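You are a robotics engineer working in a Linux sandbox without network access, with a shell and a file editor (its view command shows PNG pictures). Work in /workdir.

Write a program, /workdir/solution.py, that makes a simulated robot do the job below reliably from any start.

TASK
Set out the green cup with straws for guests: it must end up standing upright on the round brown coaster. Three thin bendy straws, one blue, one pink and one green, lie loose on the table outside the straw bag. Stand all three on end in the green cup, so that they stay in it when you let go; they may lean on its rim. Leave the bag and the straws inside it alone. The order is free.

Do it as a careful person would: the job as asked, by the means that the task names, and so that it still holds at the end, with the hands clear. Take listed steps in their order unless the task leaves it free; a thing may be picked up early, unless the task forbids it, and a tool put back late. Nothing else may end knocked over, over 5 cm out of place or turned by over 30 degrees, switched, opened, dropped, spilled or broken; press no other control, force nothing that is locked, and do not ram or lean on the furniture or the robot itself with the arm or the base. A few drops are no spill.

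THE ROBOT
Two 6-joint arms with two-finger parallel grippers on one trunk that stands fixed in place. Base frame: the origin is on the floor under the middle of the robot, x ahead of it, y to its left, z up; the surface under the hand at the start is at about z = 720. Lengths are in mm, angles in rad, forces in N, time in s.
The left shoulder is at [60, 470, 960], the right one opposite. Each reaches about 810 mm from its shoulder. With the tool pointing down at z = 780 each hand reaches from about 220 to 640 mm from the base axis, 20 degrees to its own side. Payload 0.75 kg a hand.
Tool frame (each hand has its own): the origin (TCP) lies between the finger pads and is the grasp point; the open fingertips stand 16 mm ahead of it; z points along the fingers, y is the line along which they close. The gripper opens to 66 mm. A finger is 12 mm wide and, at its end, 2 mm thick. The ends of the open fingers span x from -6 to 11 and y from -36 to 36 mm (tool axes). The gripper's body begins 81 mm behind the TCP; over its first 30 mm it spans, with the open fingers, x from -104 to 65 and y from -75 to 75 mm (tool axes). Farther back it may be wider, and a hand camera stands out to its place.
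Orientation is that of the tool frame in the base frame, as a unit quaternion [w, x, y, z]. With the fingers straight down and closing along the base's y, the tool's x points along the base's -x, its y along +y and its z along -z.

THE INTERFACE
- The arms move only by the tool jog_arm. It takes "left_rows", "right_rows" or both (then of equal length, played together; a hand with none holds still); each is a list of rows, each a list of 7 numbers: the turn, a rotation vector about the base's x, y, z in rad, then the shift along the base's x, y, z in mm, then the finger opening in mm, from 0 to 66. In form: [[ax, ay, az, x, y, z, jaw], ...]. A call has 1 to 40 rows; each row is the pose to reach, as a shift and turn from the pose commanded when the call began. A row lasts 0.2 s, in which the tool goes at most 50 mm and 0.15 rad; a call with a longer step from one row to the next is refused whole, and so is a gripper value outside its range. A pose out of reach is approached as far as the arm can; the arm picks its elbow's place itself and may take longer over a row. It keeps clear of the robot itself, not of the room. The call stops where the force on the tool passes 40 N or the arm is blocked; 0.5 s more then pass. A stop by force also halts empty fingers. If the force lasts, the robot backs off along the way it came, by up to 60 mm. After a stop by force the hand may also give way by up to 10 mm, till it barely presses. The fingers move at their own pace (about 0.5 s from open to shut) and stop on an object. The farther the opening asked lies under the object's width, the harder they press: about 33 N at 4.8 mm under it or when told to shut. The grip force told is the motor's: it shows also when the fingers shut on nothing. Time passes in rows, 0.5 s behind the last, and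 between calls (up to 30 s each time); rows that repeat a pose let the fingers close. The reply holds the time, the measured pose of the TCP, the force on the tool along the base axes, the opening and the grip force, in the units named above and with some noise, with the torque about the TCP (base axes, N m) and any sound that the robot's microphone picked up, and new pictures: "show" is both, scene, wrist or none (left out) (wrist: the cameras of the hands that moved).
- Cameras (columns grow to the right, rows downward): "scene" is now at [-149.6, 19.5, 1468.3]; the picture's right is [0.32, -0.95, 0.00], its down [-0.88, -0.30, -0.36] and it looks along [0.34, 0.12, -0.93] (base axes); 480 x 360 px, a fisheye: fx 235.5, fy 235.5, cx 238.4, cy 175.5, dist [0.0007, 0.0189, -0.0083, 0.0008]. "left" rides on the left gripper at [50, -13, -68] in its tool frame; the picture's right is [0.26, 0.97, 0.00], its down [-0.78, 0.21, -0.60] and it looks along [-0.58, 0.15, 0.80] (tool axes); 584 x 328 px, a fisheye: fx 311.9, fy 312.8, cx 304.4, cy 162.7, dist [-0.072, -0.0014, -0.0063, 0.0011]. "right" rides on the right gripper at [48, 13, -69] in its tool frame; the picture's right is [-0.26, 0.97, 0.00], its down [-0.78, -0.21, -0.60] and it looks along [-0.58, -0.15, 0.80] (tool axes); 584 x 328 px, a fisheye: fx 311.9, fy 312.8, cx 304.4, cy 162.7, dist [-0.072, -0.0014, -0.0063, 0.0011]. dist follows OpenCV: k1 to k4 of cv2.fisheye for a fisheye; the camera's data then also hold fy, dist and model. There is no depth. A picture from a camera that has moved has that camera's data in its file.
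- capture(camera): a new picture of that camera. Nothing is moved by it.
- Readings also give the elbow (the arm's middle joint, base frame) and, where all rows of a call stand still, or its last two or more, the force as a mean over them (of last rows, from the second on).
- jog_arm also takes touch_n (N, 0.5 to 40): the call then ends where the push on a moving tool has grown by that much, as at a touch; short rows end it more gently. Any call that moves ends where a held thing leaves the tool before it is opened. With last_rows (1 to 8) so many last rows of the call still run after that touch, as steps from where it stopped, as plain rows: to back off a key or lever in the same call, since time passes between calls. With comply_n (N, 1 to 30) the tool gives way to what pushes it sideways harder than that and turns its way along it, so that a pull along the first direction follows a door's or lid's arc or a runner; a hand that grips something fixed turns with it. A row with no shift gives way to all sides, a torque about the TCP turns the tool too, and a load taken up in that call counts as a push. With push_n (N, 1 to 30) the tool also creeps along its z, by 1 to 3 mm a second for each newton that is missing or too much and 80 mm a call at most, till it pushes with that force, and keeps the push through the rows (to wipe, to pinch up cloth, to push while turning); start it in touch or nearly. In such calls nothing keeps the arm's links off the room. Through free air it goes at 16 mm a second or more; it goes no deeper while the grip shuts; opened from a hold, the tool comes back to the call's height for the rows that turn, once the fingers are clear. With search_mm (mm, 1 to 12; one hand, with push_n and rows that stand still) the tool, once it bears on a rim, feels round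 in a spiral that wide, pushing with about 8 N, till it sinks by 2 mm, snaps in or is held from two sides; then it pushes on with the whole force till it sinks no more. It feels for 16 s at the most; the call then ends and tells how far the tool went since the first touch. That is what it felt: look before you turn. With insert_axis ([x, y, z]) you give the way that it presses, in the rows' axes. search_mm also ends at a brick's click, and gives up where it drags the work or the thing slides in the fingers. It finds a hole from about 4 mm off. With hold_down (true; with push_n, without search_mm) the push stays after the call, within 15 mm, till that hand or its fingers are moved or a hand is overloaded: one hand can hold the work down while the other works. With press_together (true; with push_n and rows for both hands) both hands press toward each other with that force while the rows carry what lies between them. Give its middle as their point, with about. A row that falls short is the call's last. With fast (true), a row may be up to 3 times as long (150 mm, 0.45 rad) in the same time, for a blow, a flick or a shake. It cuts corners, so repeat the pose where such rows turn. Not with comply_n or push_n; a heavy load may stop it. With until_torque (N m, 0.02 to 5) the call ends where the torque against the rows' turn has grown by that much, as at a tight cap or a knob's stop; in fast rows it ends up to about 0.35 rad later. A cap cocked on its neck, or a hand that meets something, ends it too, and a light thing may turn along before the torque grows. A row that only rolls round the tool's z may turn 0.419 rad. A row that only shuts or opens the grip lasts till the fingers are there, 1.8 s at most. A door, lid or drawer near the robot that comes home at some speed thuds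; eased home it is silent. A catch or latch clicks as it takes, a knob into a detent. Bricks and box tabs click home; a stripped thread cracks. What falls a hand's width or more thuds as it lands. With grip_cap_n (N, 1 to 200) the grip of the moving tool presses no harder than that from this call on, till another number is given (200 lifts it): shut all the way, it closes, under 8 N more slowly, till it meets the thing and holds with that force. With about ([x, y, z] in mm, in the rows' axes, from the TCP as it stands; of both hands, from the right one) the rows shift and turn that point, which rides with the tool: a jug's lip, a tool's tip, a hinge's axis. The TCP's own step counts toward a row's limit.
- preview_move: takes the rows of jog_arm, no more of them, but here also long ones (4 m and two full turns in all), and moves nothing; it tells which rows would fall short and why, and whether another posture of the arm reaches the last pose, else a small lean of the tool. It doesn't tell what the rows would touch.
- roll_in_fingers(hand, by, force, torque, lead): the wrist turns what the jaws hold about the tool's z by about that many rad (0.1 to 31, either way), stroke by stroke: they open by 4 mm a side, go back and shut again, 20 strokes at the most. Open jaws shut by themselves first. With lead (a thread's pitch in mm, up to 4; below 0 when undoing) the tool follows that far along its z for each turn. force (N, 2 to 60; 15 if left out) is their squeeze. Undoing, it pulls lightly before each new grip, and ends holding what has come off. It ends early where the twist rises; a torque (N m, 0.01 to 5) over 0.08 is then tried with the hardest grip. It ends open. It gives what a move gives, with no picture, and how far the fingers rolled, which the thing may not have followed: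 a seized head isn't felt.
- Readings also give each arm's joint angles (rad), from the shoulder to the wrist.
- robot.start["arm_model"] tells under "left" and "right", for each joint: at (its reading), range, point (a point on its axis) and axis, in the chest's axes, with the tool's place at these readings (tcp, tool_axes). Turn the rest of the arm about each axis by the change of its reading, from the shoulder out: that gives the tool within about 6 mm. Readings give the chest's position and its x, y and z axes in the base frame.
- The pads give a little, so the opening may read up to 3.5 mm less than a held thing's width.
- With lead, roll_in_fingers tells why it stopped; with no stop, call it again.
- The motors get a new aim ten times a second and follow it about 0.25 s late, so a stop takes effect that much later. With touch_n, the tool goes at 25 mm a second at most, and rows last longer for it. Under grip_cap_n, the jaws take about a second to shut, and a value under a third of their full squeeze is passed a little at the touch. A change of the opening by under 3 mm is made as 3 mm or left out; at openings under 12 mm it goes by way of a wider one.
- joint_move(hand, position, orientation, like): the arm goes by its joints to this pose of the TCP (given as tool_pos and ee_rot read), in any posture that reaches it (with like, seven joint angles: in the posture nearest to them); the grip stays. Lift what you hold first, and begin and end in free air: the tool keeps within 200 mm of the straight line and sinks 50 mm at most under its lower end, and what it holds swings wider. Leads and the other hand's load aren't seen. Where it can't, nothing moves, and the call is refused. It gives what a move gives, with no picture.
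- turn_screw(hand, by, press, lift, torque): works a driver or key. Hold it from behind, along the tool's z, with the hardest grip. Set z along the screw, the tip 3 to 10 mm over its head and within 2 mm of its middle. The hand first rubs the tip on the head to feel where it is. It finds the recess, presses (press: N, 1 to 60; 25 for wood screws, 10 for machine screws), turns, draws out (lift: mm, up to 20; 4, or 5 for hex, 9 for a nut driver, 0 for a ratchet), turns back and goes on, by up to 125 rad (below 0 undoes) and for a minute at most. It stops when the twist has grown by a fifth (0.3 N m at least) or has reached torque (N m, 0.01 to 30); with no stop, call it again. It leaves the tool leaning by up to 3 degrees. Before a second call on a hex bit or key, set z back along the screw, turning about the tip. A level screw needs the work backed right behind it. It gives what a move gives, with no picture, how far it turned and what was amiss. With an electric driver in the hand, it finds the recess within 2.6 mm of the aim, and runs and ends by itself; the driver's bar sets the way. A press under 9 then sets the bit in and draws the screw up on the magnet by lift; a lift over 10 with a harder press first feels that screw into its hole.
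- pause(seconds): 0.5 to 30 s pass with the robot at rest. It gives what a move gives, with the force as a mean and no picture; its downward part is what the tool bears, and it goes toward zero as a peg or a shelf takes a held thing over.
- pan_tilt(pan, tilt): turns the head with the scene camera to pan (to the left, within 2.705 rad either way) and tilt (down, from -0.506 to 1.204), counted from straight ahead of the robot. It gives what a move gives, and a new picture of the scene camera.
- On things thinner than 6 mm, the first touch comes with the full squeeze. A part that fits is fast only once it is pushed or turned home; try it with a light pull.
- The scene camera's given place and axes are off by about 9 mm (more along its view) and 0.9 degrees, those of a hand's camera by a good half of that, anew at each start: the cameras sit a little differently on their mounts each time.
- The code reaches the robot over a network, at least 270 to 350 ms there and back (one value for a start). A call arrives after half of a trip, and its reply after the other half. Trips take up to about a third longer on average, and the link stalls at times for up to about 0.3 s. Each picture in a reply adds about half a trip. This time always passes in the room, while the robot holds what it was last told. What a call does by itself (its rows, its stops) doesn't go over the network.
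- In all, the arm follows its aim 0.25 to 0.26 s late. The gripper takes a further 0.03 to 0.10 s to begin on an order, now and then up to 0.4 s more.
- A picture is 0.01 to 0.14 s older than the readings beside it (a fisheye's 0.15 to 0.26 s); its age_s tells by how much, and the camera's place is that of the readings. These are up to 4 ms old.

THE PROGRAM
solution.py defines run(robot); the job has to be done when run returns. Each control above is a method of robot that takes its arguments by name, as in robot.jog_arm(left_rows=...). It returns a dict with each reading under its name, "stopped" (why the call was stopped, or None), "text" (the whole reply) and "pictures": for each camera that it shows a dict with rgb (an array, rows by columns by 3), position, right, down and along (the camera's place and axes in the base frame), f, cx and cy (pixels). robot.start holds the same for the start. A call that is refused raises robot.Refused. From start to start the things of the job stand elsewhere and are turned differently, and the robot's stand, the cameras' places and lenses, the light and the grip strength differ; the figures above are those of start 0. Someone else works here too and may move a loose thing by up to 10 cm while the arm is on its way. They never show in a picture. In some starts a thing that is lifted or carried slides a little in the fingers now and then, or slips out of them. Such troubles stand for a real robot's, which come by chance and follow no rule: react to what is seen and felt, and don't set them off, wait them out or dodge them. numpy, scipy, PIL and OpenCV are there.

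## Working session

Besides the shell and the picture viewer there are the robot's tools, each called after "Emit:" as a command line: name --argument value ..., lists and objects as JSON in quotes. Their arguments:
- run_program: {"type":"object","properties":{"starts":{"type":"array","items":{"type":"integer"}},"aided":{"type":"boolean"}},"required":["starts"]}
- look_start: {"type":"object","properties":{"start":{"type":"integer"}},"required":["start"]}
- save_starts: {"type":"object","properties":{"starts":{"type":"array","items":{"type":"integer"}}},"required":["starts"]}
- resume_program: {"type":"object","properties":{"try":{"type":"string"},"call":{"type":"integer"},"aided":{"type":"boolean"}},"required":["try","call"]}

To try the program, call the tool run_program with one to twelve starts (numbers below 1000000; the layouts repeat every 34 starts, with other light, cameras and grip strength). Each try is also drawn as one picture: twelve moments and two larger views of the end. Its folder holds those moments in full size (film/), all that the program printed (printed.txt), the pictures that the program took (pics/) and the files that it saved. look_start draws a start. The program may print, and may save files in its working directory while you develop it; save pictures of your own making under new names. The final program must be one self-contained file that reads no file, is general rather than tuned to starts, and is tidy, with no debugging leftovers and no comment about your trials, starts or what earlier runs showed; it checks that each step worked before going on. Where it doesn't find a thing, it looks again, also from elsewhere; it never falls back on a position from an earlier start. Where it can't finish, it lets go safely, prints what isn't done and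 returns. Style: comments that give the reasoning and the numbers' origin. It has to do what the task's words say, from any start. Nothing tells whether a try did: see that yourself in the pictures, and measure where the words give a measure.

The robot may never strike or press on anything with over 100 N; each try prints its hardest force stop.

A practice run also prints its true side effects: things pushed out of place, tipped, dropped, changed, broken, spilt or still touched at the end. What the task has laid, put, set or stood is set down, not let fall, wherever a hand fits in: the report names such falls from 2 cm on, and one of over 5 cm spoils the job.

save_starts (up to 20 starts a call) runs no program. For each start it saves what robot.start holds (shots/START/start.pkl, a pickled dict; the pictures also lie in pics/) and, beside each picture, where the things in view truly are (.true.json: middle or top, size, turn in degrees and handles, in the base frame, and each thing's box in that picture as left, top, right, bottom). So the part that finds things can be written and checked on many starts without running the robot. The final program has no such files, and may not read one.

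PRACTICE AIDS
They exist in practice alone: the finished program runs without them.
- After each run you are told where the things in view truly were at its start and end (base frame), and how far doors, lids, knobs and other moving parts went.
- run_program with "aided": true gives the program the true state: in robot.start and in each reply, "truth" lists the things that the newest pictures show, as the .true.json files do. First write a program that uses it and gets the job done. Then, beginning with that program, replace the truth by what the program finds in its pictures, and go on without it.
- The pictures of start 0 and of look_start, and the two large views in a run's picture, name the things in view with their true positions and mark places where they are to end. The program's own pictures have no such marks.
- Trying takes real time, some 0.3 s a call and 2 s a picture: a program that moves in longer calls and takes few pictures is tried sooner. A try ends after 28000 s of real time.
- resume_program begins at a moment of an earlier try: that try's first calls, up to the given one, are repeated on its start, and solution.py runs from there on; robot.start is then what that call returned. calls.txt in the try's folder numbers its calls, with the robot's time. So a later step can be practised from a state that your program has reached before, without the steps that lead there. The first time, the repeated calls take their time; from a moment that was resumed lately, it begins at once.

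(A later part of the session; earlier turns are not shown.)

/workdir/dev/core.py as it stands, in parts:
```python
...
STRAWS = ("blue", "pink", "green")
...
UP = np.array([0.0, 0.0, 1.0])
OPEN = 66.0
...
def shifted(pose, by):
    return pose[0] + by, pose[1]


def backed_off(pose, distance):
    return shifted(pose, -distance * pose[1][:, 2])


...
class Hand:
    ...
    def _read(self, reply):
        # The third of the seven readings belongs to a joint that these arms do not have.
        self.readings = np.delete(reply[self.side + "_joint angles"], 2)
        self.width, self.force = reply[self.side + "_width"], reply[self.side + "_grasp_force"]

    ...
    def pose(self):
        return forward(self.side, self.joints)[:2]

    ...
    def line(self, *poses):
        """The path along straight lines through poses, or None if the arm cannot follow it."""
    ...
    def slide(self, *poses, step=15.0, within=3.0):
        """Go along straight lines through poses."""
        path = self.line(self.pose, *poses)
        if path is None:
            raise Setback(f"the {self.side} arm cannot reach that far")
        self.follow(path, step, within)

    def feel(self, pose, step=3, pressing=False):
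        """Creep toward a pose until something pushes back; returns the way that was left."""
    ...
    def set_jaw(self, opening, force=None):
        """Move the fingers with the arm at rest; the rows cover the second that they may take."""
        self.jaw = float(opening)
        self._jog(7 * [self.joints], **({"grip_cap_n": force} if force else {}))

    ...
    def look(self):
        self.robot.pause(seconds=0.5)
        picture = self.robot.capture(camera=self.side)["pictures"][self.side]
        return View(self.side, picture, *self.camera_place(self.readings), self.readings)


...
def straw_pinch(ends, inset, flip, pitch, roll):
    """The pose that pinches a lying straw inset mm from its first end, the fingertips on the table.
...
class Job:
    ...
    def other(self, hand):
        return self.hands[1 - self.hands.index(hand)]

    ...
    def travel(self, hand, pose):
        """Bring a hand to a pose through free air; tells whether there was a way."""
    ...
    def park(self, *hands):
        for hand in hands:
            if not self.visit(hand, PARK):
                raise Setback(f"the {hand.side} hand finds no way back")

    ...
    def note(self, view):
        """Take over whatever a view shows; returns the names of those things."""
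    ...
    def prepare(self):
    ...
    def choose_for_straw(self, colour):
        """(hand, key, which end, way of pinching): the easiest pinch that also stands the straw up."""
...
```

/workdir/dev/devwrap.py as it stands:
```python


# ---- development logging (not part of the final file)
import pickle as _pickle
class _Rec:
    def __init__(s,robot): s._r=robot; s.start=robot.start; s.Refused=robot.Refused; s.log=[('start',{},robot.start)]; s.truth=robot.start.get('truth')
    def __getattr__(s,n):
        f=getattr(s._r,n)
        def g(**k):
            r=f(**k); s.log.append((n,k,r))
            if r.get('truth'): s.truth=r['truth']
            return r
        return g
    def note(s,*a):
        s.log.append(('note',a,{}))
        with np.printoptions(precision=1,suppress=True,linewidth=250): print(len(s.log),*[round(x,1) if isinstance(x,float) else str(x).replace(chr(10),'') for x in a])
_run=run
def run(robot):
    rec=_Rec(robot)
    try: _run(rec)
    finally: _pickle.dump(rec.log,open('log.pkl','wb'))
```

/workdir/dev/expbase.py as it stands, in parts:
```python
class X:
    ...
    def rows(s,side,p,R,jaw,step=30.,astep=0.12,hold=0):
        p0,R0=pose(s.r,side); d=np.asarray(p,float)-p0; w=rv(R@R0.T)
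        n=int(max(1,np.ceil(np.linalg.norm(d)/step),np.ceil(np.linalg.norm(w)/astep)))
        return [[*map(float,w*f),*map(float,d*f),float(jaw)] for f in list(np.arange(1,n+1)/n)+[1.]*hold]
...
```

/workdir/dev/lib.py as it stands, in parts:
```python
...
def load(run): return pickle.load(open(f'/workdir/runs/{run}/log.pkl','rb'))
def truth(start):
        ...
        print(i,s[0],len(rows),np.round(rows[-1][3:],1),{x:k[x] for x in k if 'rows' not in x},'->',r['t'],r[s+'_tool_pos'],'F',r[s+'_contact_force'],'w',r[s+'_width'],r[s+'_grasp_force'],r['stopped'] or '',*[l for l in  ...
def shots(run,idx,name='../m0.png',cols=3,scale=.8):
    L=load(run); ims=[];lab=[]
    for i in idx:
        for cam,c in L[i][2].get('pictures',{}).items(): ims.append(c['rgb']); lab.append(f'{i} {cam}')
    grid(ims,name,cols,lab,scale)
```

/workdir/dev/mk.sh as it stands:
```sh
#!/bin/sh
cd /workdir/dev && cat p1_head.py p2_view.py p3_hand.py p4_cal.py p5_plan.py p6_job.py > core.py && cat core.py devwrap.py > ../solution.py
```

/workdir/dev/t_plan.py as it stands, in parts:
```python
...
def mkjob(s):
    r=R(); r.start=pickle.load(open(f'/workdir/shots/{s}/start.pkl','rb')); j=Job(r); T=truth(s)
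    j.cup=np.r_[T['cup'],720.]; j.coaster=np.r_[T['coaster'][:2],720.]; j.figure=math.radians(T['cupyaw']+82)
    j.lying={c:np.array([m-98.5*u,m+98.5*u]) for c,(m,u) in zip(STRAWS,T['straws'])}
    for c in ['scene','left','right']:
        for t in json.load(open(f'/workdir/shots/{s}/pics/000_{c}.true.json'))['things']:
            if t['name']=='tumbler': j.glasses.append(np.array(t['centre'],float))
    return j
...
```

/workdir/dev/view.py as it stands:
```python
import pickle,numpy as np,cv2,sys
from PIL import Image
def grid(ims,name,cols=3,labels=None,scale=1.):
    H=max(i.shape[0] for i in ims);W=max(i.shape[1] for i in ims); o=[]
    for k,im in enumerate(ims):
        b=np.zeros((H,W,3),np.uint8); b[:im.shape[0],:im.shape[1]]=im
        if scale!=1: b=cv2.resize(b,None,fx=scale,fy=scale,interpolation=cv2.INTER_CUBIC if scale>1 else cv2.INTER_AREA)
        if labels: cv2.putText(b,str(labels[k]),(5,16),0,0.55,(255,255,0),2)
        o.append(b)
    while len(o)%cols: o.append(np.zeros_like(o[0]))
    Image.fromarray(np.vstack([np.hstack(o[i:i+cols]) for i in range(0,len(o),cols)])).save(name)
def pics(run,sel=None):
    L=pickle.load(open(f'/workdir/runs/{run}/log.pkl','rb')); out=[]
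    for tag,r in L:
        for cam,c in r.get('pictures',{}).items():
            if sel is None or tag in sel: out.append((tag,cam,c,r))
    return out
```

```bash
cd /workdir/dev; cat > e11.py <<'EOF'
def state(robot,mid):
    T=robot.capture(camera='scene')['truth']; T=T['things'] if isinstance(T,dict) else T
    T=[t for t in T if t['name']=='short bendy straw']
    if not T: return None
    t=min(T,key=lambda t:math.dist(t['centre'][:2],mid[:2]))
    return t if math.dist(t['centre'][:2],mid[:2])<40 else None
def run(robot):
    job = Job(robot); job.prepare(); job.insertion_plans=lambda *a:[(0,0)]
    def raw(hand,shift,n=2):
        r=robot.jog_arm(**{hand.side+'_rows':[[0,0,0,*map(float,shift),hand.jaw]]*n}); hand._read(r); return r
    def jaw(hand,a):
        hand.jaw=float(a); r=raw(hand,(0,0,0))
        return f'{hand.width}/{hand.force}'+('S' if r['stopped'] else '')
    for mode,colour in enumerate(STRAWS):
      o=[]
      try:
        hand, key, order, way = job.choose_for_straw(colour)
        ends = job.lying[colour][::order]
        job.park(job.other(hand))
        job.travel(hand, backed_off(straw_pinch(ends, *way), 90)); job.note(hand.look())
        ends = min(job.lying[colour], job.lying[colour][::-1], key=lambda e: math.dist(e[0], ends[0]))
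        grip = straw_pinch(ends, *way); jaw(hand,26); hand.feel(backed_off(grip, 35), 8)
        o=[mode,hand.side,'p%.0f r%.0f'%tuple(np.degrees(way[2:]))]; Z=lambda:(hand.pose[0]-grip[0])[2]
        Y=lambda:((hand.pose[0]-grip[0])@grip[1])[1]
        hand.feel(shifted(grip,14*UP)); hand.feel(shifted(grip,-4*UP), pressing=True); o.append(f'touch{Z():.1f} y{Y():.1f} w{hand.width}')
        grip=shifted(grip,Z()*UP)
        for rep in range(4):
            hand.feel(shifted(grip,16*UP)); o.append(f'\n  {Z():.0f}')
            if Z()<9: hand.feel(shifted(grip,16*UP))
            jaw(hand,0); jaw(hand,20); o.append(f'w{hand.width}')
            hand.feel(shifted(grip,6*UP)); o.append(f'{Z():.1f}')
            for k in range(6):
                if Z()<1.8: break
                raw(hand,-0.7*(Z()-1.0)*UP); o.append(f'{Z():.1f}')
            o.append(f'y{Y():.1f} w{hand.width}')
            o.append(jaw(hand,11)); o.append(jaw(hand,6)); rest=hand.pose
            hand.feel(shifted(rest,6*UP),1); hand.feel(shifted(rest,20*UP)); o.append(f'up {hand.width}/{hand.force}')
            s=state(robot,ends.mean(0)); o.append('?' if s is None else f"Z{s['centre'][2]:.0f}")
            if s and s['centre'][2]<722.6: o.append('CRUSHED'); break
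            if s and s['centre'][2]>724: hand.feel(shifted(rest,8*UP)); hand.feel(shifted(rest,2*UP))
            jaw(hand,20)
        jaw(hand,20); hand.slide(backed_off(grip,60),within=10); hand.set_jaw(OPEN)
      except Setback as e: print(e)
      print(*o)
EOF
./mk.sh; cat core.py e11.py devwrap.py > ../solution.py
```

```text
(no output)
```

Emit:
run_program --starts '[2,6,1]' --aided true

```text
start 2: the program ran to its end; ended at 407 s after 220 calls; force stops 0; side effects: spare straw broken; picture: runs/022_start2/film.png
truly, at the start (base frame, mm): green straw cup middle [678.0, 142.0, 772.0], turned 141.0 degrees; coaster middle [481.0, -5.0, 723.0], turned 63.0 degrees; short bendy straw middle [386.0, 235.0, 723.0], turned 69.0 degrees; green cup top [682.0, 149.0, 724.0], turned 141.0 degrees; short bendy straw middle [341.0, 38.0, 723.0], turned 50.0 degrees; short bendy straw middle [292.0, -140.0, 723.0], turned -90.0 degrees; tumbler middle [542.0, -250.0, 766.0], turned -90.0 degrees; straw bag middle [654.0, 382.0, 731.0]; tumbler middle [652.0, -240.0, 766.0], turned -90.0 degrees; teaspoon middle [522.0, -370.0, 727.0], turned -10.0 degrees
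truly, at the end (base frame, mm): green straw cup middle [678.0, 142.0, 772.0], turned 141.0 degrees; coaster middle [481.0, -5.0, 723.0], turned 63.0 degrees; short bendy straw middle [384.0, 236.0, 723.0], turned 69.0 degrees; short bendy straw middle [344.0, 35.0, 722.0], turned 51.0 degrees; short bendy straw middle [292.0, -141.0, 723.0], turned -90.0 degrees; tumbler middle [542.0, -250.0, 766.0], turned -90.0 degrees; teaspoon middle [522.0, -370.0, 727.0], turned -10.0 degrees; tumbler middle [652.0, -240.0, 766.0], turned -90.0 degrees; tumbler middle [657.0, -340.0, 766.0], turned -90.0 degrees
truly, parts that move: far loop of the green cup turns from 0 (shut) to 160 (open) degrees: 0 at the start, 0 to 0 on the way, 0 at the end
0 left p0 r0 touch2.8 y0.0 w23.8 
  10 w20.0 9.3 4.1 2.4 1.1 y-1.3 w20.0 11.0/0.0 6.1/1.1 up 6.1/0.7 Z745 
  14 w20.0 9.0 3.0 0.9 y0.4 w20.0 11.0/0.1 6.1/0.7 up 6.1/0.6 Z744 
  11 w20.0 9.9 3.7 1.5 y-1.7 w20.0 11.0/0.0 6.1/0.3 up 6.1/1.0 Z744 
  12 w20.0 9.3 2.4 2.0 1.1 y-0.6 w20.0 11.0/0.0 6.1/0.2 up 6.1/0.5 Z743
1 left p0 r0 touch2.3 y-0.9 w23.8 
  7 w20.0 12.2 4.6 2.3 2.3 0.8 y3.0 w20.0 11.3/1.2 7.5/2.1 up 5.5/0.1 Z722 CRUSHED
2 right p0 r0 touch-0.3 y1.3 w24.6 
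  12 w20.0 6.8 2.9 1.1 y-0.2 w20.0 11.0/0.0 6.1/0.5 up 6.1/0.8 Z743 
  13 w20.0 7.2 2.9 2.1 1.4 y-1.0 w20.0 11.0/0.0 6.1/1.2 up 6.1/1.0 Z742 
  14 w20.0 7.2 3.2 2.1 1.0 y-1.7 w20.0 11.0/0.0 6.1/0.5 up 6.1/1.4 Z742 
  15 w20.0 7.6 2.9 1.8 1.1 y-0.6 w20.0 11.0/0.1 6.1/0.2 up 6.1/0.4 Z743

start 6: the program ran to its end; ended at 405 s after 204 calls; force stops 0; side effects: spare straw broken; spare straw broken; picture: runs/022_start6/film.png
truly, at the start (base frame, mm): green straw cup middle [609.0, 166.0, 772.0], turned -102.0 degrees; coaster middle [492.0, -28.0, 723.0], turned -47.0 degrees; short bendy straw middle [365.0, 156.0, 723.0], turned -72.0 degrees; short bendy straw middle [321.0, -25.0, 723.0], turned -4.0 degrees; short bendy straw middle [294.0, -190.0, 723.0], turned -90.0 degrees; near loop of the green cup middle [574.0, 206.0, 793.0], turned to 0.0 degrees (shut 0.0, open 160.0); tumbler middle [544.0, -300.0, 766.0], turned -90.0 degrees; tumbler middle [654.0, -290.0, 766.0], turned -90.0 degrees; straw bag middle [704.0, 332.0, 731.0]
truly, at the end (base frame, mm): green straw cup middle [609.0, 166.0, 772.0], turned -102.0 degrees; coaster middle [492.0, -28.0, 723.0], turned -47.0 degrees; short bendy straw middle [367.0, 158.0, 722.0], turned -73.0 degrees; green cup top [601.0, 167.0, 724.0], turned -102.0 degrees; short bendy straw middle [325.0, -25.0, 723.0], turned -3.0 degrees; short bendy straw middle [294.0, -190.0, 722.0], turned -89.0 degrees; tumbler middle [544.0, -300.0, 766.0], turned -90.0 degrees; tumbler middle [654.0, -290.0, 766.0], turned -90.0 degrees; teaspoon middle [524.0, -420.0, 727.0], turned -10.0 degrees; far loop of the green cup middle [628.0, 128.0, 793.0], turned to 0.0 degrees (shut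 0.0, open 160.0); near loop of the green cup middle [574.0, 206.0, 793.0], turned to 0.0 degrees (shut 0.0, open 160.0)
truly, parts that move: near loop of the green cup turns from 0 (shut) to 160 (open) degrees: 0 at the start, 0 to 0 on the way, 0 at the end; far loop of the green cup turns from 0 (shut) to 160 (open) degrees: 0 at the start, 0 to 0 on the way, 0 at the end
0 left p0 r0 touch2.3 y1.1 w25.2 
  8 w20.0 11.5 3.9 2.9 2.7 2.2 1.7 y1.7 w20.0 11.1/0.0 6.2/0.8 up 6.2/0.9 Z740 
  9 w20.0 10.7 4.6 3.1 1.1 y2.0 w20.0 11.1/0.1 6.2/1.1 up 6.2/1.1 Z742 
  9 w20.0 8.9 3.6 1.5 y1.5 w20.0 11.1/0.1 5.9/0.1 up 5.9/0.1 Z722 CRUSHED
1 right p0 r0 touch4.4 y-1.1 w27.4 
  9 w20.0 11.1 3.5 2.4 1.5 y0.8 w20.0 11.1/0.1 6.2/0.7 up 6.2/0.4 Z740 
  10 w20.0 9.1 4.1 1.4 y-1.0 w20.0 11.1/0.0 6.2/0.3 up 6.2/1.0 Z742 
  7 w20.0 10.7 4.2 1.8 y0.8 w20.0 11.1/0.1 6.2/0.5 up 6.2/0.7 Z743 
  12 w20.0 7.3 6.7 2.9 0.7 y0.4 w20.0 11.1/0.0 6.2/0.4 up 6.2/0.5 Z739
2 right p0 r0 touch3.6 y-2.8 w25.1 
  12 w20.0 8.3 4.7 1.2 y-1.1 w20.0 11.1/0.0 5.5/0.0 up 5.5/0.1 Z722 CRUSHED

start 1: the program ran to its end; ended at 397 s after 209 calls; force stops 0; side effects: spare straw broken; spare straw broken; picture: runs/022_start1/film.png
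truly, at the start (base frame, mm): green straw cup middle [620.0, 204.0, 772.0], turned 142.0 degrees; coaster middle [537.0, 10.0, 723.0], turned -29.0 degrees; short bendy straw middle [454.0, 240.0, 723.0], turned -34.0 degrees; green cup top [624.0, 211.0, 724.0], turned 142.0 degrees; short bendy straw middle [367.0, 33.0, 723.0], turned 61.0 degrees; short bendy straw middle [428.0, -170.0, 723.0], turned -130.0 degrees
truly, at the end (base frame, mm): green straw cup middle [620.0, 204.0, 772.0], turned 142.0 degrees; coaster middle [537.0, 10.0, 723.0], turned -29.0 degrees; short bendy straw middle [456.0, 241.0, 723.0], turned -34.0 degrees; green cup top [624.0, 211.0, 724.0], turned 142.0 degrees; short bendy straw middle [368.0, 32.0, 722.0], turned 62.0 degrees; short bendy straw middle [432.0, -166.0, 722.0], turned -130.0 degrees; tumbler middle [603.0, -250.0, 766.0], turned -90.0 degrees; teaspoon middle [583.0, -370.0, 727.0], turned -10.0 degrees; tumbler middle [713.0, -240.0, 766.0], turned -90.0 degrees; tumbler middle [718.0, -340.0, 766.0], turned -90.0 degrees; water jug middle [704.0, -500.0, 825.0], turned -110.0 degrees; far loop of the green cup middle [577.0, 204.0, 793.0], turned to 0.0 degrees (shut 0.0, open 160.0); sponge middle [573.0, -620.0, 736.0]
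truly, parts that move: far loop of the green cup turns from 0 (shut) to 160 (open) degrees: 0 at the start, 0 to 0 on the way, 0 at the end; near loop of the green cup turns from 0 (shut) to 160 (open) degrees: 0 at the start, 0 to 0 on the way, 0 at the end
0 left p0 r0 touch0.9 y-0.3 w25.7 
  12 w19.9 6.4 3.0 1.8 1.0 y0.5 w19.9 10.9/0.1 6.2/0.3 up 6.2/1.2 Z744 
  13 w19.9 8.0 3.0 2.2 1.4 y0.5 w19.9 10.9/0.1 6.2/0.9 up 6.2/1.0 Z742 
  14 w19.9 7.6 3.3 1.6 y0.6 w19.9 10.9/0.0 6.2/0.9 up 6.2/1.0 Z743 
  12 w19.9 8.0 3.0 1.1 y0.8 w19.9 10.9/0.0 6.2/0.6 up 6.2/1.1 Z743
1 left p0 r0 touch1.0 y0.3 w23.8 
  5 w19.9 10.1 6.6 3.1 0.0 y1.8 w19.9 10.9/0.1 6.2/0.1 up 6.2/0.2 Z722 CRUSHED
2 right p0 r0 touch1.0 y-1.6 w25.7 
  13 w19.9 6.2 1.6 y0.6 w19.9 10.9/0.0 6.2/0.3 up 6.2/0.9 Z742 
  15 w19.9 6.2 1.1 y0.7 w19.9 10.9/0.0 6.2/0.6 up 6.2/0.7 Z743 
  16 w19.9 5.8 2.0 0.8 y-0.1 w19.9 10.9/0.0 6.2/0.7 up 6.2/1.0 Z743 
  15 w19.9 7.0 3.7 2.5 0.8 y0.3 w19.9 10.9/0.1 7.0/0.0 up 7.0/0.0 Z722 CRUSHED
```

```bash
cd /workdir/dev; cat > q.py <<'EOF'
exec(open('lib.py').read())
for run in sys.argv[1:]:
    L=load(run); prev=None; out={}
    lastw={'left':66,'right':66}; lastj={'left':66,'right':66}; t0=0
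    for i,(n,k,r) in enumerate(L):
        if n=='jog_arm':
            s='left' if 'left_rows' in k else 'right'; rows=k[s+'_rows']
            if not np.any(np.array(rows)[:,:6]) and len(rows)==2:
                out.setdefault((lastj[s],rows[0][6]),[]).append(f"{r['t']-t0:.1f}:{r[s+'_width']}"+('S' if r['stopped'] else ''))
            lastj[s]=rows[-1][6]
        if 't' in r: t0=r['t']
    print(run)
    for k,v in out.items(): print(' ',k,*v)
EOF
python3 q.py 022_start2 022_start6 022_start1; python3 - <<'EOF'
exec(open('/workdir/dev/lib.py').read())
L=load('022_start1')
for i,(n,k,r) in enumerate(L):
    if n=='jog_arm' and r['right_width']==7.0: print(i,k); print(r['text']); break
EOF
```

```text
022_start2
  (66.0, 26.0) 2.0:26.1 2.0:25.8 2.2:26.1
  (26.0, 0.0) 1.5:0.0 1.4:0.0 1.4:0.0
  (0.0, 20.0) 1.4:20.0 1.4:20.0 1.4:20.0 1.4:20.0 1.4:20.0 1.2:20.0 1.4:20.0 1.4:20.0 1.5:20.0
  (20.0, 11.0) 1.5:11.0 1.2:11.0 1.5:11.0 1.5:11.0 1.4:11.3 1.2:11.0 1.5:11.0 1.5:11.0 1.4:11.0
  (11.0, 6.0) 1.4:6.1 1.3:6.1 1.6:6.1 1.5:6.1 1.4:7.5 1.2:6.1 1.4:6.1 1.2:6.1 1.3:6.1
  (6.0, 20.0) 1.4:20.3 1.4:20.3 1.9:20.3 1.4:20.3 1.8:19.4 1.4:20.3 1.4:20.3 1.5:20.3 1.2:20.3
  (20.0, 0.0) 1.4:0.0 1.2:0.0 1.4:0.0 1.5:0.0 1.4:0.0 1.4:0.0
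  (20.0, 20.0) 1.2:20.3 1.3:20.3
022_start6
  (66.0, 26.0) 2.1:26.0 2.1:26.0 2.0:26.0
  (26.0, 0.0) 1.6:0.0 1.5:0.0 1.5:0.0
  (0.0, 20.0) 1.4:20.0 1.4:20.0 1.5:20.0 1.5:20.0 1.5:20.0 1.4:20.0 1.5:20.0 1.4:20.0
  (20.0, 11.0) 1.4:11.1 1.4:11.1 1.2:11.1 1.4:11.1 1.5:11.1 1.4:11.1 1.3:11.1 1.4:11.1
  (11.0, 6.0) 6.1:6.2 6.2:6.2 2.0:5.9 6.0:6.2 1.3:6.2 6.0:6.2 1.3:6.2 2.0:5.5
  (6.0, 20.0) 1.5:20.2 1.4:20.2 1.9:19.8 1.4:20.2 1.4:20.2 1.2:20.2 1.4:20.2 2.1:20.4
  (20.0, 0.0) 1.5:0.0 1.4:0.0 1.4:0.0 1.5:0.0 1.7:0.0
  (20.0, 20.0) 1.3:20.2
022_start1
  (66.0, 26.0) 2.1:26.1 2.3:26.1 2.2:26.1
  (26.0, 0.0) 1.5:0.0 1.4:0.0 1.6:0.0
  (0.0, 20.0) 1.5:19.9 1.5:19.9 1.5:19.9 1.5:19.9 1.5:19.9 1.4:19.9 1.5:19.9 1.5:19.9 1.5:19.9
  (20.0, 11.0) 1.5:10.9 1.4:10.9 1.3:10.9 1.5:10.9 1.5:10.9 1.5:10.9 1.5:10.9 1.3:10.9 1.4:10.9
  (11.0, 6.0) 1.5:6.2 1.7:6.2 1.7:6.2 1.7:6.2 1.8:6.2 1.7:6.2 1.7:6.2 1.3:6.2 1.7:7.0
  (6.0, 20.0) 1.5:20.3 1.8:20.3 1.5:20.3 1.5:20.3 2.1:20.3 1.5:20.3 1.6:20.3 1.5:20.3 2.0:19.9
  (20.0, 0.0) 1.4:0.0 1.3:0.0 1.6:0.0 1.4:0.0 1.6:0.0 1.3:0.0
  (20.0, 20.0) 1.3:20.3
203 {'right_rows': [[0, 0, 0, 0.0, 0.0, 0.0, 6.0], [0, 0, 0, 0.0, 0.0, 0.0, 6.0]]}
t: 385.4
left_tool_pos: [304.1, 426.5, 1028.7]
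left_ee_rot: [0.029, -0.018, 0.999, -0.001]
left_contact_force: [-0.5, 0.6, 0.7]
left_mean force: [0.83, -0.39, -0.15]
left_moment: [0.02, -0.03, 0.01]
left_width: 65.9
left_grasp_force: 0.0
left_joint angles: [0.183, -0.4, 0.0, 2.075, -0.009, 1.41, 0.222]
left_elbow: [-1.2, 480.8, 1260.1]
right_tool_pos: [388.6, -227.6, 737.3]
right_ee_rot: [-0.012, -0.442, 0.897, 0.018]
right_contact_force: [0.0, -2.7, 5.7]
right_mean force: [-0.15, -0.88, 5.54]
right_moment: [-0.2, 0.12, 0.1]
right_width: 7.0
right_grasp_force: 0.0
right_joint angles: [0.616, 0.62, 0.0, 1.84, 0.061, 0.702, -0.347]
right_elbow: [242.0, -341.2, 1169.9]
right joints allow a turn about the tool's z of: [3.316, -2.618]
chest position: [-0.1, 0.2, 960.0]
chest axes: [[1.0, 0.0, 0.0001], [0.0, 1.0, 0.0], [-0.0001, 0.0, 1.0]]
head pan, tilt: [0.002, 0.901]
```

```bash
cd /workdir/dev; python3 q.py 021_start2 021_start6 | grep -v "0.0) \|(0.0"; python3 q.py 021_start2 021_start6 | grep "(20.0, 6"; ls ../runs | tr '\n' ' '; python3 - <<'EOF'
exec(open('/workdir/dev/lib.py').read())
L=load('022_start6'); t0=0
for i,(n,k,r) in enumerate(L):
    if n=='jog_arm':
        s='left' if 'left_rows' in k else 'right'
        if k[s+'_rows'][0][6]==6: print(i,len(k[s+'_rows']),round(r['t']-t0,2),r[s+'_width'],r[s+'_grasp_force'],r['stopped'],[l for l in r['text'].split('\n') if not l.startswith(('left','right','chest','head','t:'))])
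    t0=r.get('t',t0)
    if i>135: break
EOF
```

```text
021_start2
  (20.0, 6.0) 5.2:6.1 1.6:5.8 1.4:6.1 1.4:6.1 1.5:6.1 1.5:6.1 1.5:6.1
021_start6
  (20.0, 6.0) 1.4:6.1 6.0:6.2 1.5:6.1 1.6:6.0 6.2:6.2 1.4:7.0 1.7:5.6
  (20.0, 6.0) 5.2:6.1 1.6:5.8 1.4:6.1 1.4:6.1 1.5:6.1 1.5:6.1 1.5:6.1
  (20.0, 6.0) 1.4:6.1 6.0:6.2 1.5:6.1 1.6:6.0 6.2:6.2 1.4:7.0 1.7:5.6
003_start0 004_start1 004_start17 004_start2 004_start6 005_start6 006_start2 006_start6 007_start2 007_start6 008_start2 008_start20 008_start6 009_start2 009_start6 010_start2 010_start6 011_start6 012_start6 013_start6 014_start6 015_start2 015_start6 016_start2 016_start6 017_start2 017_start6 018_start6 019_start6 020_start2 020_start6 021_start2 021_start6 022_start1 022_start2 022_start6 71 2 6.1 6.2 0.8 None []
72 8 2.5 6.2 1.3 None []
73 8 2.4 6.2 0.9 None []
75 4 2.2 6.2 1.2 None []
76 5 1.8 6.2 0.8 None []
86 2 6.2 6.2 1.1 None []
87 8 2.4 6.2 0.7 None []
88 8 2.4 6.2 1.1 None []
90 5 2.3 6.2 0.7 None []
91 6 2.1 6.2 1.4 None []
100 2 2.0 5.9 0.1 None []
101 8 2.5 5.9 0.0 None []
102 8 2.5 5.9 0.1 None []
129 2 6.0 6.2 0.7 None []
130 8 2.5 6.2 0.1 None []
131 8 2.5 6.2 0.4 None []
133 4 2.1 6.2 0.7 None []
134 6 2.1 6.2 0.6 None []
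```

```bash
cd /workdir/dev; cat > e12.py <<'EOF'
def run(robot):
    T=[0]
    def j(u,n=1,dz=0.0):
        r=robot.jog_arm(right_rows=[[0,0,0,0,0,dz*(k+1),float(u)] for k in range(n)]); d=r['t']-T[0]; T[0]=r['t']
        return f"{r['right_width']}({d:.1f})"
    for n,dz in ((1,0),(2,0),(1,0.5),(3,0.5)):
      for w in (11,12,14):
        o=[f'n{n} dz{dz} w{w}:']
        for u in (6.0,6.2,6.4,6.7,5.7):
            j(0); j(20); a=j(w); o.append(f'{u}>'+j(u,n,dz)+j(u,2,-dz)+' ')
        print(*o)
EOF
cat e12.py > ../solution.py
```

```text
(no output)
```

Emit:
run_program --starts '[6]' --aided true

```text
start 6: the program ran to its end; ended at 378 s after 300 calls; force stops 0; side effects: none; picture: runs/023_start6/film.png
truly, at the start (base frame, mm): green straw cup middle [609.0, 166.0, 772.0], turned -102.0 degrees; coaster middle [492.0, -28.0, 723.0], turned -47.0 degrees; short bendy straw middle [365.0, 156.0, 723.0], turned -72.0 degrees; short bendy straw middle [321.0, -25.0, 723.0], turned -4.0 degrees; short bendy straw middle [294.0, -190.0, 723.0], turned -90.0 degrees; near loop of the green cup middle [574.0, 206.0, 793.0], turned to 0.0 degrees (shut 0.0, open 160.0); tumbler middle [544.0, -300.0, 766.0], turned -90.0 degrees; tumbler middle [654.0, -290.0, 766.0], turned -90.0 degrees; straw bag middle [704.0, 332.0, 731.0]
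truly, at the end (base frame, mm): green straw cup middle [609.0, 166.0, 772.0], turned -102.0 degrees; coaster middle [492.0, -28.0, 723.0], turned -47.0 degrees; short bendy straw middle [365.0, 156.0, 723.0], turned -72.0 degrees; short bendy straw middle [321.0, -25.0, 723.0], turned -4.0 degrees; short bendy straw middle [294.0, -190.0, 723.0], turned -90.0 degrees; near loop of the green cup middle [574.0, 206.0, 793.0], turned to 0.0 degrees (shut 0.0, open 160.0); tumbler middle [544.0, -300.0, 766.0], turned -90.0 degrees; tumbler middle [654.0, -290.0, 766.0], turned -90.0 degrees; straw bag middle [704.0, 332.0, 731.0]
truly, parts that move: near loop of the green cup turns from 0 (shut) to 160 (open) degrees: 0 at the start, 0 to 0 on the way, 0 at the end
n1 dz0 w11: 6.0>6.0(1.2)6.0(1.2)  6.2>6.0(1.2)6.0(1.3)  6.4>6.0(1.1)6.0(1.3)  6.7>6.0(1.1)6.0(1.2)  5.7>6.0(1.2)6.0(1.4) 
n1 dz0 w12: 6.0>6.0(1.3)6.0(1.3)  6.2>6.0(1.4)6.0(1.2)  6.4>6.0(1.0)6.0(1.2)  6.7>6.0(1.5)6.0(1.2)  5.7>6.0(1.1)6.0(1.2) 
n1 dz0 w14: 6.0>6.0(1.3)6.0(1.4)  6.2>6.0(1.1)6.0(1.3)  6.4>6.0(1.2)6.0(1.3)  6.7>6.0(1.0)6.0(1.3)  5.7>6.0(1.2)6.0(1.3) 
n2 dz0 w11: 6.0>6.0(1.5)6.0(1.2)  6.2>6.0(1.5)6.0(1.2)  6.4>6.0(1.4)6.0(1.3)  6.7>6.0(1.3)6.0(1.2)  5.7>6.0(1.5)6.0(1.2) 
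n2 dz0 w12: 6.0>6.0(1.5)6.0(1.2)  6.2>6.0(1.5)6.0(1.2)  6.4>6.0(1.2)6.0(1.2)  6.7>6.0(1.4)6.0(1.2)  5.7>6.0(1.4)6.0(1.3) 
n2 dz0 w14: 6.0>6.0(1.4)6.0(1.4)  6.2>6.0(1.4)6.0(1.2)  6.4>6.0(1.5)6.0(1.2)  6.7>6.0(1.6)6.0(1.2)  5.7>6.0(1.4)6.0(1.3) 
n1 dz0.5 w11: 6.0>6.0(1.4)6.0(1.3)  6.2>6.0(1.2)6.0(1.3)  6.4>6.0(1.0)6.0(1.3)  6.7>6.0(1.3)6.0(1.2)  5.7>6.0(1.3)6.0(1.2) 
n1 dz0.5 w12: 6.0>6.0(1.1)6.0(1.3)  6.2>6.0(1.2)6.0(1.3)  6.4>6.0(1.0)6.0(1.3)  6.7>6.0(1.2)6.0(1.3)  5.7>6.0(1.2)6.0(1.3) 
n1 dz0.5 w14: 6.0>6.0(1.2)6.0(1.3)  6.2>6.0(1.3)6.0(1.3)  6.4>6.0(1.0)6.0(1.2)  6.7>6.0(1.5)6.0(1.2)  5.7>6.0(1.2)6.0(1.3) 
n3 dz0.5 w11: 6.0>6.0(1.6)6.0(1.2)  6.2>6.0(1.4)6.0(1.3)  6.4>6.0(1.7)6.0(1.2)  6.7>6.0(1.7)6.0(1.2)  5.7>6.0(1.6)6.0(1.3) 
n3 dz0.5 w12: 6.0>6.0(1.4)6.0(1.2)  6.2>6.0(1.5)6.0(1.3)  6.4>6.0(1.7)6.0(1.2)  6.7>6.0(1.6)6.0(1.3)  5.7>6.0(1.6)6.0(1.3) 
n3 dz0.5 w14: 6.0>6.0(1.6)6.0(1.2)  6.2>6.0(1.6)6.0(1.3)  6.4>6.0(1.7)6.0(1.2)  6.7>6.0(1.7)6.0(1.2)  5.7>6.0(1.7)6.0(1.3)
```

```bash
cd /workdir/dev; python3 - <<'EOF'
s=open('e11.py').read()
s=s.replace("""        hand.jaw=float(a); r=raw(hand,(0,0,0))
        return f'{hand.width}/{hand.force}'+('S' if r['stopped'] else '')""","""        t=[x[2]['t'] for x in robot.log if 't' in x[2]][-1]; hand.jaw=float(a); r=raw(hand,(0,0,0),1)
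        return f'{hand.width}/{hand.force}({r["t"]-t:.1f})'+('S' if r['stopped'] else '')""")
s=s.replace("range(4):\n            hand.feel(shifted(grip,16*UP)); o.append(f'\\n  {Z():.0f}')","range(6):\n            hand.feel(shifted(grip,18*UP)); o.append(f'\\n ')")
s=s.replace("; o.append(f'w{hand.width}')\n","\n").replace("hand.feel(shifted(grip,6*UP)); o.append(f'{Z():.1f}')","hand.feel(shifted(grip,5*UP))").replace("*UP); o.append(f'{Z():.1f}')","*UP)")
s=s.replace("o.append(f'y{Y():.1f} w{hand.width}')","o.append(f'z{Z():.1f}')")
s=s.replace("o.append(jaw(hand,11)); o.append(jaw(hand,6));","jaw(hand,12); o.append(hand.width); o.append(jaw(hand,6.5));")
s=s.replace("o.append(f'up {hand.width}/{hand.force}')","")
open('e11.py','w').write(s)
EOF
cat core.py e11.py devwrap.py > ../solution.py; sed -n 20,45p e11.py
```

```text
        job.travel(hand, backed_off(straw_pinch(ends, *way), 90)); job.note(hand.look())
        ends = min(job.lying[colour], job.lying[colour][::-1], key=lambda e: math.dist(e[0], ends[0]))
        grip = straw_pinch(ends, *way); jaw(hand,26); hand.feel(backed_off(grip, 35), 8)
        o=[mode,hand.side,'p%.0f r%.0f'%tuple(np.degrees(way[2:]))]; Z=lambda:(hand.pose[0]-grip[0])[2]
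        Y=lambda:((hand.pose[0]-grip[0])@grip[1])[1]
        hand.feel(shifted(grip,14*UP)); hand.feel(shifted(grip,-4*UP), pressing=True); o.append(f'touch{Z():.1f} y{Y():.1f} w{hand.width}')
        grip=shifted(grip,Z()*UP)
        for rep in range(6):
            hand.feel(shifted(grip,18*UP)); o.append(f'\n ')
            if Z()<9: hand.feel(shifted(grip,16*UP))
            jaw(hand,0); jaw(hand,20)
            hand.feel(shifted(grip,5*UP))
            for k in range(6):
                if Z()<1.8: break
                raw(hand,-0.7*(Z()-1.0)*UP)
            o.append(f'z{Z():.1f}')
            jaw(hand,12); o.append(hand.width); o.append(jaw(hand,6.5)); rest=hand.pose
            hand.feel(shifted(rest,6*UP),1); hand.feel(shifted(rest,20*UP)); 
            s=state(robot,ends.mean(0)); o.append('?' if s is None else f"Z{s['centre'][2]:.0f}")
            if s and s['centre'][2]<722.6: o.append('CRUSHED'); break
            if s and s['centre'][2]>724: hand.feel(shifted(rest,8*UP)); hand.feel(shifted(rest,2*UP))
            jaw(hand,20)
        jaw(hand,20); hand.slide(backed_off(grip,60),within=10); hand.set_jaw(OPEN)
      except Setback as e: print(e)
      print(*o)
```

Emit:
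run_program --starts '[6,1]' --aided true

```text
start 6: the program ran to its end; ended at 609 s after 351 calls; force stops 0; side effects: none; picture: runs/024_start6/film.png
truly, at the start (base frame, mm): green straw cup middle [609.0, 166.0, 772.0], turned -102.0 degrees; coaster middle [492.0, -28.0, 723.0], turned -47.0 degrees; short bendy straw middle [365.0, 156.0, 723.0], turned -72.0 degrees; short bendy straw middle [321.0, -25.0, 723.0], turned -4.0 degrees; short bendy straw middle [294.0, -190.0, 723.0], turned -90.0 degrees; near loop of the green cup middle [574.0, 206.0, 793.0], turned to 0.0 degrees (shut 0.0, open 160.0); tumbler middle [544.0, -300.0, 766.0], turned -90.0 degrees; tumbler middle [654.0, -290.0, 766.0], turned -90.0 degrees; straw bag middle [704.0, 332.0, 731.0]
truly, at the end (base frame, mm): green straw cup middle [609.0, 166.0, 772.0], turned -102.0 degrees; coaster middle [492.0, -28.0, 723.0], turned -47.0 degrees; short bendy straw middle [369.0, 148.0, 723.0], turned -73.0 degrees; green cup top [601.0, 167.0, 724.0], turned -102.0 degrees; short bendy straw middle [327.0, -27.0, 723.0], turned -4.0 degrees; short bendy straw middle [296.0, -189.0, 723.0], turned -91.0 degrees; tumbler middle [544.0, -300.0, 766.0], turned -90.0 degrees; tumbler middle [654.0, -290.0, 766.0], turned -90.0 degrees; teaspoon middle [524.0, -420.0, 727.0], turned -10.0 degrees; far loop of the green cup middle [628.0, 128.0, 793.0], turned to 0.0 degrees (shut 0.0, open 160.0); near loop of the green cup middle [574.0, 206.0, 793.0], turned to 0.0 degrees (shut 0.0, open 160.0)
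truly, parts that move: near loop of the green cup turns from 0 (shut) to 160 (open) degrees: 0 at the start, 0 to 0 on the way, 0 at the end; far loop of the green cup turns from 0 (shut) to 160 (open) degrees: 0 at the start, 0 to 0 on the way, 0 at the end
0 left p0 r0 touch2.1 y0.8 w25.1 
  z1.3 12.0 6.2/0.6(1.3) Z741 
  z0.3 12.0 6.4/1.3(1.4) Z743 
  z-0.0 12.3 7.0/1.0(1.1) Z741 
  z1.5 12.0 6.2/0.7(1.3) Z743 
  z1.3 12.0 6.2/0.7(1.3) Z739 
  z0.8 12.0 6.2/0.3(1.2) Z740
1 right p0 r0 touch2.0 y-2.5 w27.3 
  z1.5 12.0 6.2/0.1(1.3) Z740 
  z0.7 12.7 6.0/1.9(1.3) Z741 
  z0.7 12.0 6.2/0.9(1.2) Z741 
  z1.6 12.0 6.2/1.6(1.1) Z738 
  z1.2 12.0 6.2/0.1(1.0) Z741 
  z0.7 12.3 7.3/1.7(1.2) Z723
2 right p0 r0 touch1.7 y0.1 w25.0 
  z0.1 12.0 6.2/0.9(1.1) Z743 
  z1.3 12.0 6.2/0.7(1.4) Z744 
  z1.0 12.0 6.2/1.0(1.0) Z744 
  z0.7 12.0 6.0/1.1(1.3) Z743 
  z0.4 12.0 6.2/0.7(1.2) Z744 
  z0.8 12.0 6.2/0.6(1.0) Z744

start 1: the program ran to its end; ended at 607 s after 344 calls; force stops 0; side effects: none; picture: runs/024_start1/film.png
truly, at the start (base frame, mm): green straw cup middle [620.0, 204.0, 772.0], turned 142.0 degrees; coaster middle [537.0, 10.0, 723.0], turned -29.0 degrees; short bendy straw middle [454.0, 240.0, 723.0], turned -34.0 degrees; green cup top [624.0, 211.0, 724.0], turned 142.0 degrees; short bendy straw middle [367.0, 33.0, 723.0], turned 61.0 degrees; short bendy straw middle [428.0, -170.0, 723.0], turned -130.0 degrees
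truly, at the end (base frame, mm): green straw cup middle [620.0, 204.0, 772.0], turned 142.0 degrees; coaster middle [537.0, 10.0, 723.0], turned -29.0 degrees; short bendy straw middle [453.0, 239.0, 723.0], turned -34.0 degrees; green cup top [624.0, 211.0, 724.0], turned 142.0 degrees; short bendy straw middle [370.0, 35.0, 723.0], turned 61.0 degrees; short bendy straw middle [433.0, -165.0, 723.0], turned -130.0 degrees; tumbler middle [603.0, -250.0, 766.0], turned -90.0 degrees; teaspoon middle [583.0, -370.0, 727.0], turned -10.0 degrees; tumbler middle [713.0, -240.0, 766.0], turned -90.0 degrees; tumbler middle [718.0, -340.0, 766.0], turned -90.0 degrees; water jug middle [704.0, -500.0, 825.0], turned -110.0 degrees; far loop of the green cup middle [577.0, 204.0, 793.0], turned to 0.0 degrees (shut 0.0, open 160.0); sponge middle [573.0, -620.0, 736.0]
truly, parts that move: far loop of the green cup turns from 0 (shut) to 160 (open) degrees: 0 at the start, 0 to 0 on the way, 0 at the end; near loop of the green cup turns from 0 (shut) to 160 (open) degrees: 0 at the start, 0 to 0 on the way, 0 at the end
0 left p0 r0 touch1.1 y-0.1 w25.7 
  z1.4 12.1 6.2/1.0(1.3) Z744 
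  z1.1 12.1 6.2/0.7(1.3) Z742 
  z1.4 12.1 6.2/0.5(1.3) Z744 
  z0.4 12.1 6.2/0.5(1.2) Z741 
  z1.1 12.1 6.2/0.9(1.1) Z745 
  z1.5 12.1 6.2/0.7(1.2) Z743
1 left p0 r0 touch0.2 y-3.2 w23.4 
  z0.9 12.1 6.2/0.2(1.4) Z741 
  z1.3 12.1 6.2/0.6(1.3) Z741 
  z-0.0 12.1 6.2/0.4(1.2) Z742 
  z1.5 12.1 6.2/0.9(1.1) Z743 
  z1.5 12.1 6.2/0.6(1.2) Z742 
  z0.6 12.1 6.2/0.7(1.4) Z741
2 right p0 r0 touch1.7 y-1.4 w25.7 
  z1.7 12.1 6.2/1.1(1.2) Z744 
  z0.6 12.1 6.2/0.3(1.1) Z745 
  z0.0 12.1 6.2/1.5(1.4) Z743 
  z0.4 12.1 6.2/1.2(1.3) Z745 
  z1.7 12.1 6.2/0.5(1.0) Z743 
  z1.0 12.1 6.2/0.9(1.3) Z743
```

```bash
cd /workdir/dev; cat > lay.py <<'EOF'
exec(open('lib.py').read())
W=330;H=250;S=.3
img=np.full((H*6,W*6,3),255,np.uint8)
for s in range(34):
    T=truth(s); ox,oy=(s%6)*W,(s//6)*H
    P=lambda p:(int(ox+W/2-p[1]*S),int(oy+H-5-(p[0]-50)*S))
    cv2.rectangle(img,(ox,oy),(ox+W-1,oy+H-1),(200,200,200)); cv2.putText(img,str(s),(ox+5,oy+20),0,.6,(0,0,0),1)
    cv2.line(img,P((170,540)),P((170,-540)),(120,120,120),1)
    cv2.circle(img,P(T['cup']),int(42*S),(0,160,0),2); cv2.circle(img,P(T['coaster']),int(50*S),(40,90,160),2)
    for m,u in T['straws']: cv2.line(img,P(m-98*u),P(m+98*u),(200,0,200),2)
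    for c in ['scene','left','right']:
        for t in json.load(open(f'/workdir/shots/{s}/pics/000_{c}.true.json'))['things']:
            p=t.get('centre')
            if t['name']=='tumbler': cv2.circle(img,P(p),int(38*S),(200,150,0),1)
            if t['name']=='straw bag': cv2.circle(img,P(p),int(60*S),(0,0,0),1)
            if t['name'] in('water jug',): cv2.circle(img,P(p),int(55*S),(255,0,0),1)
    for y in (470,-470): cv2.circle(img,P((60,y)),3,(0,0,255),-1)
cv2.imwrite('../m0.png',img)
EOF
python3 lay.py
```

```text
(no output)
```

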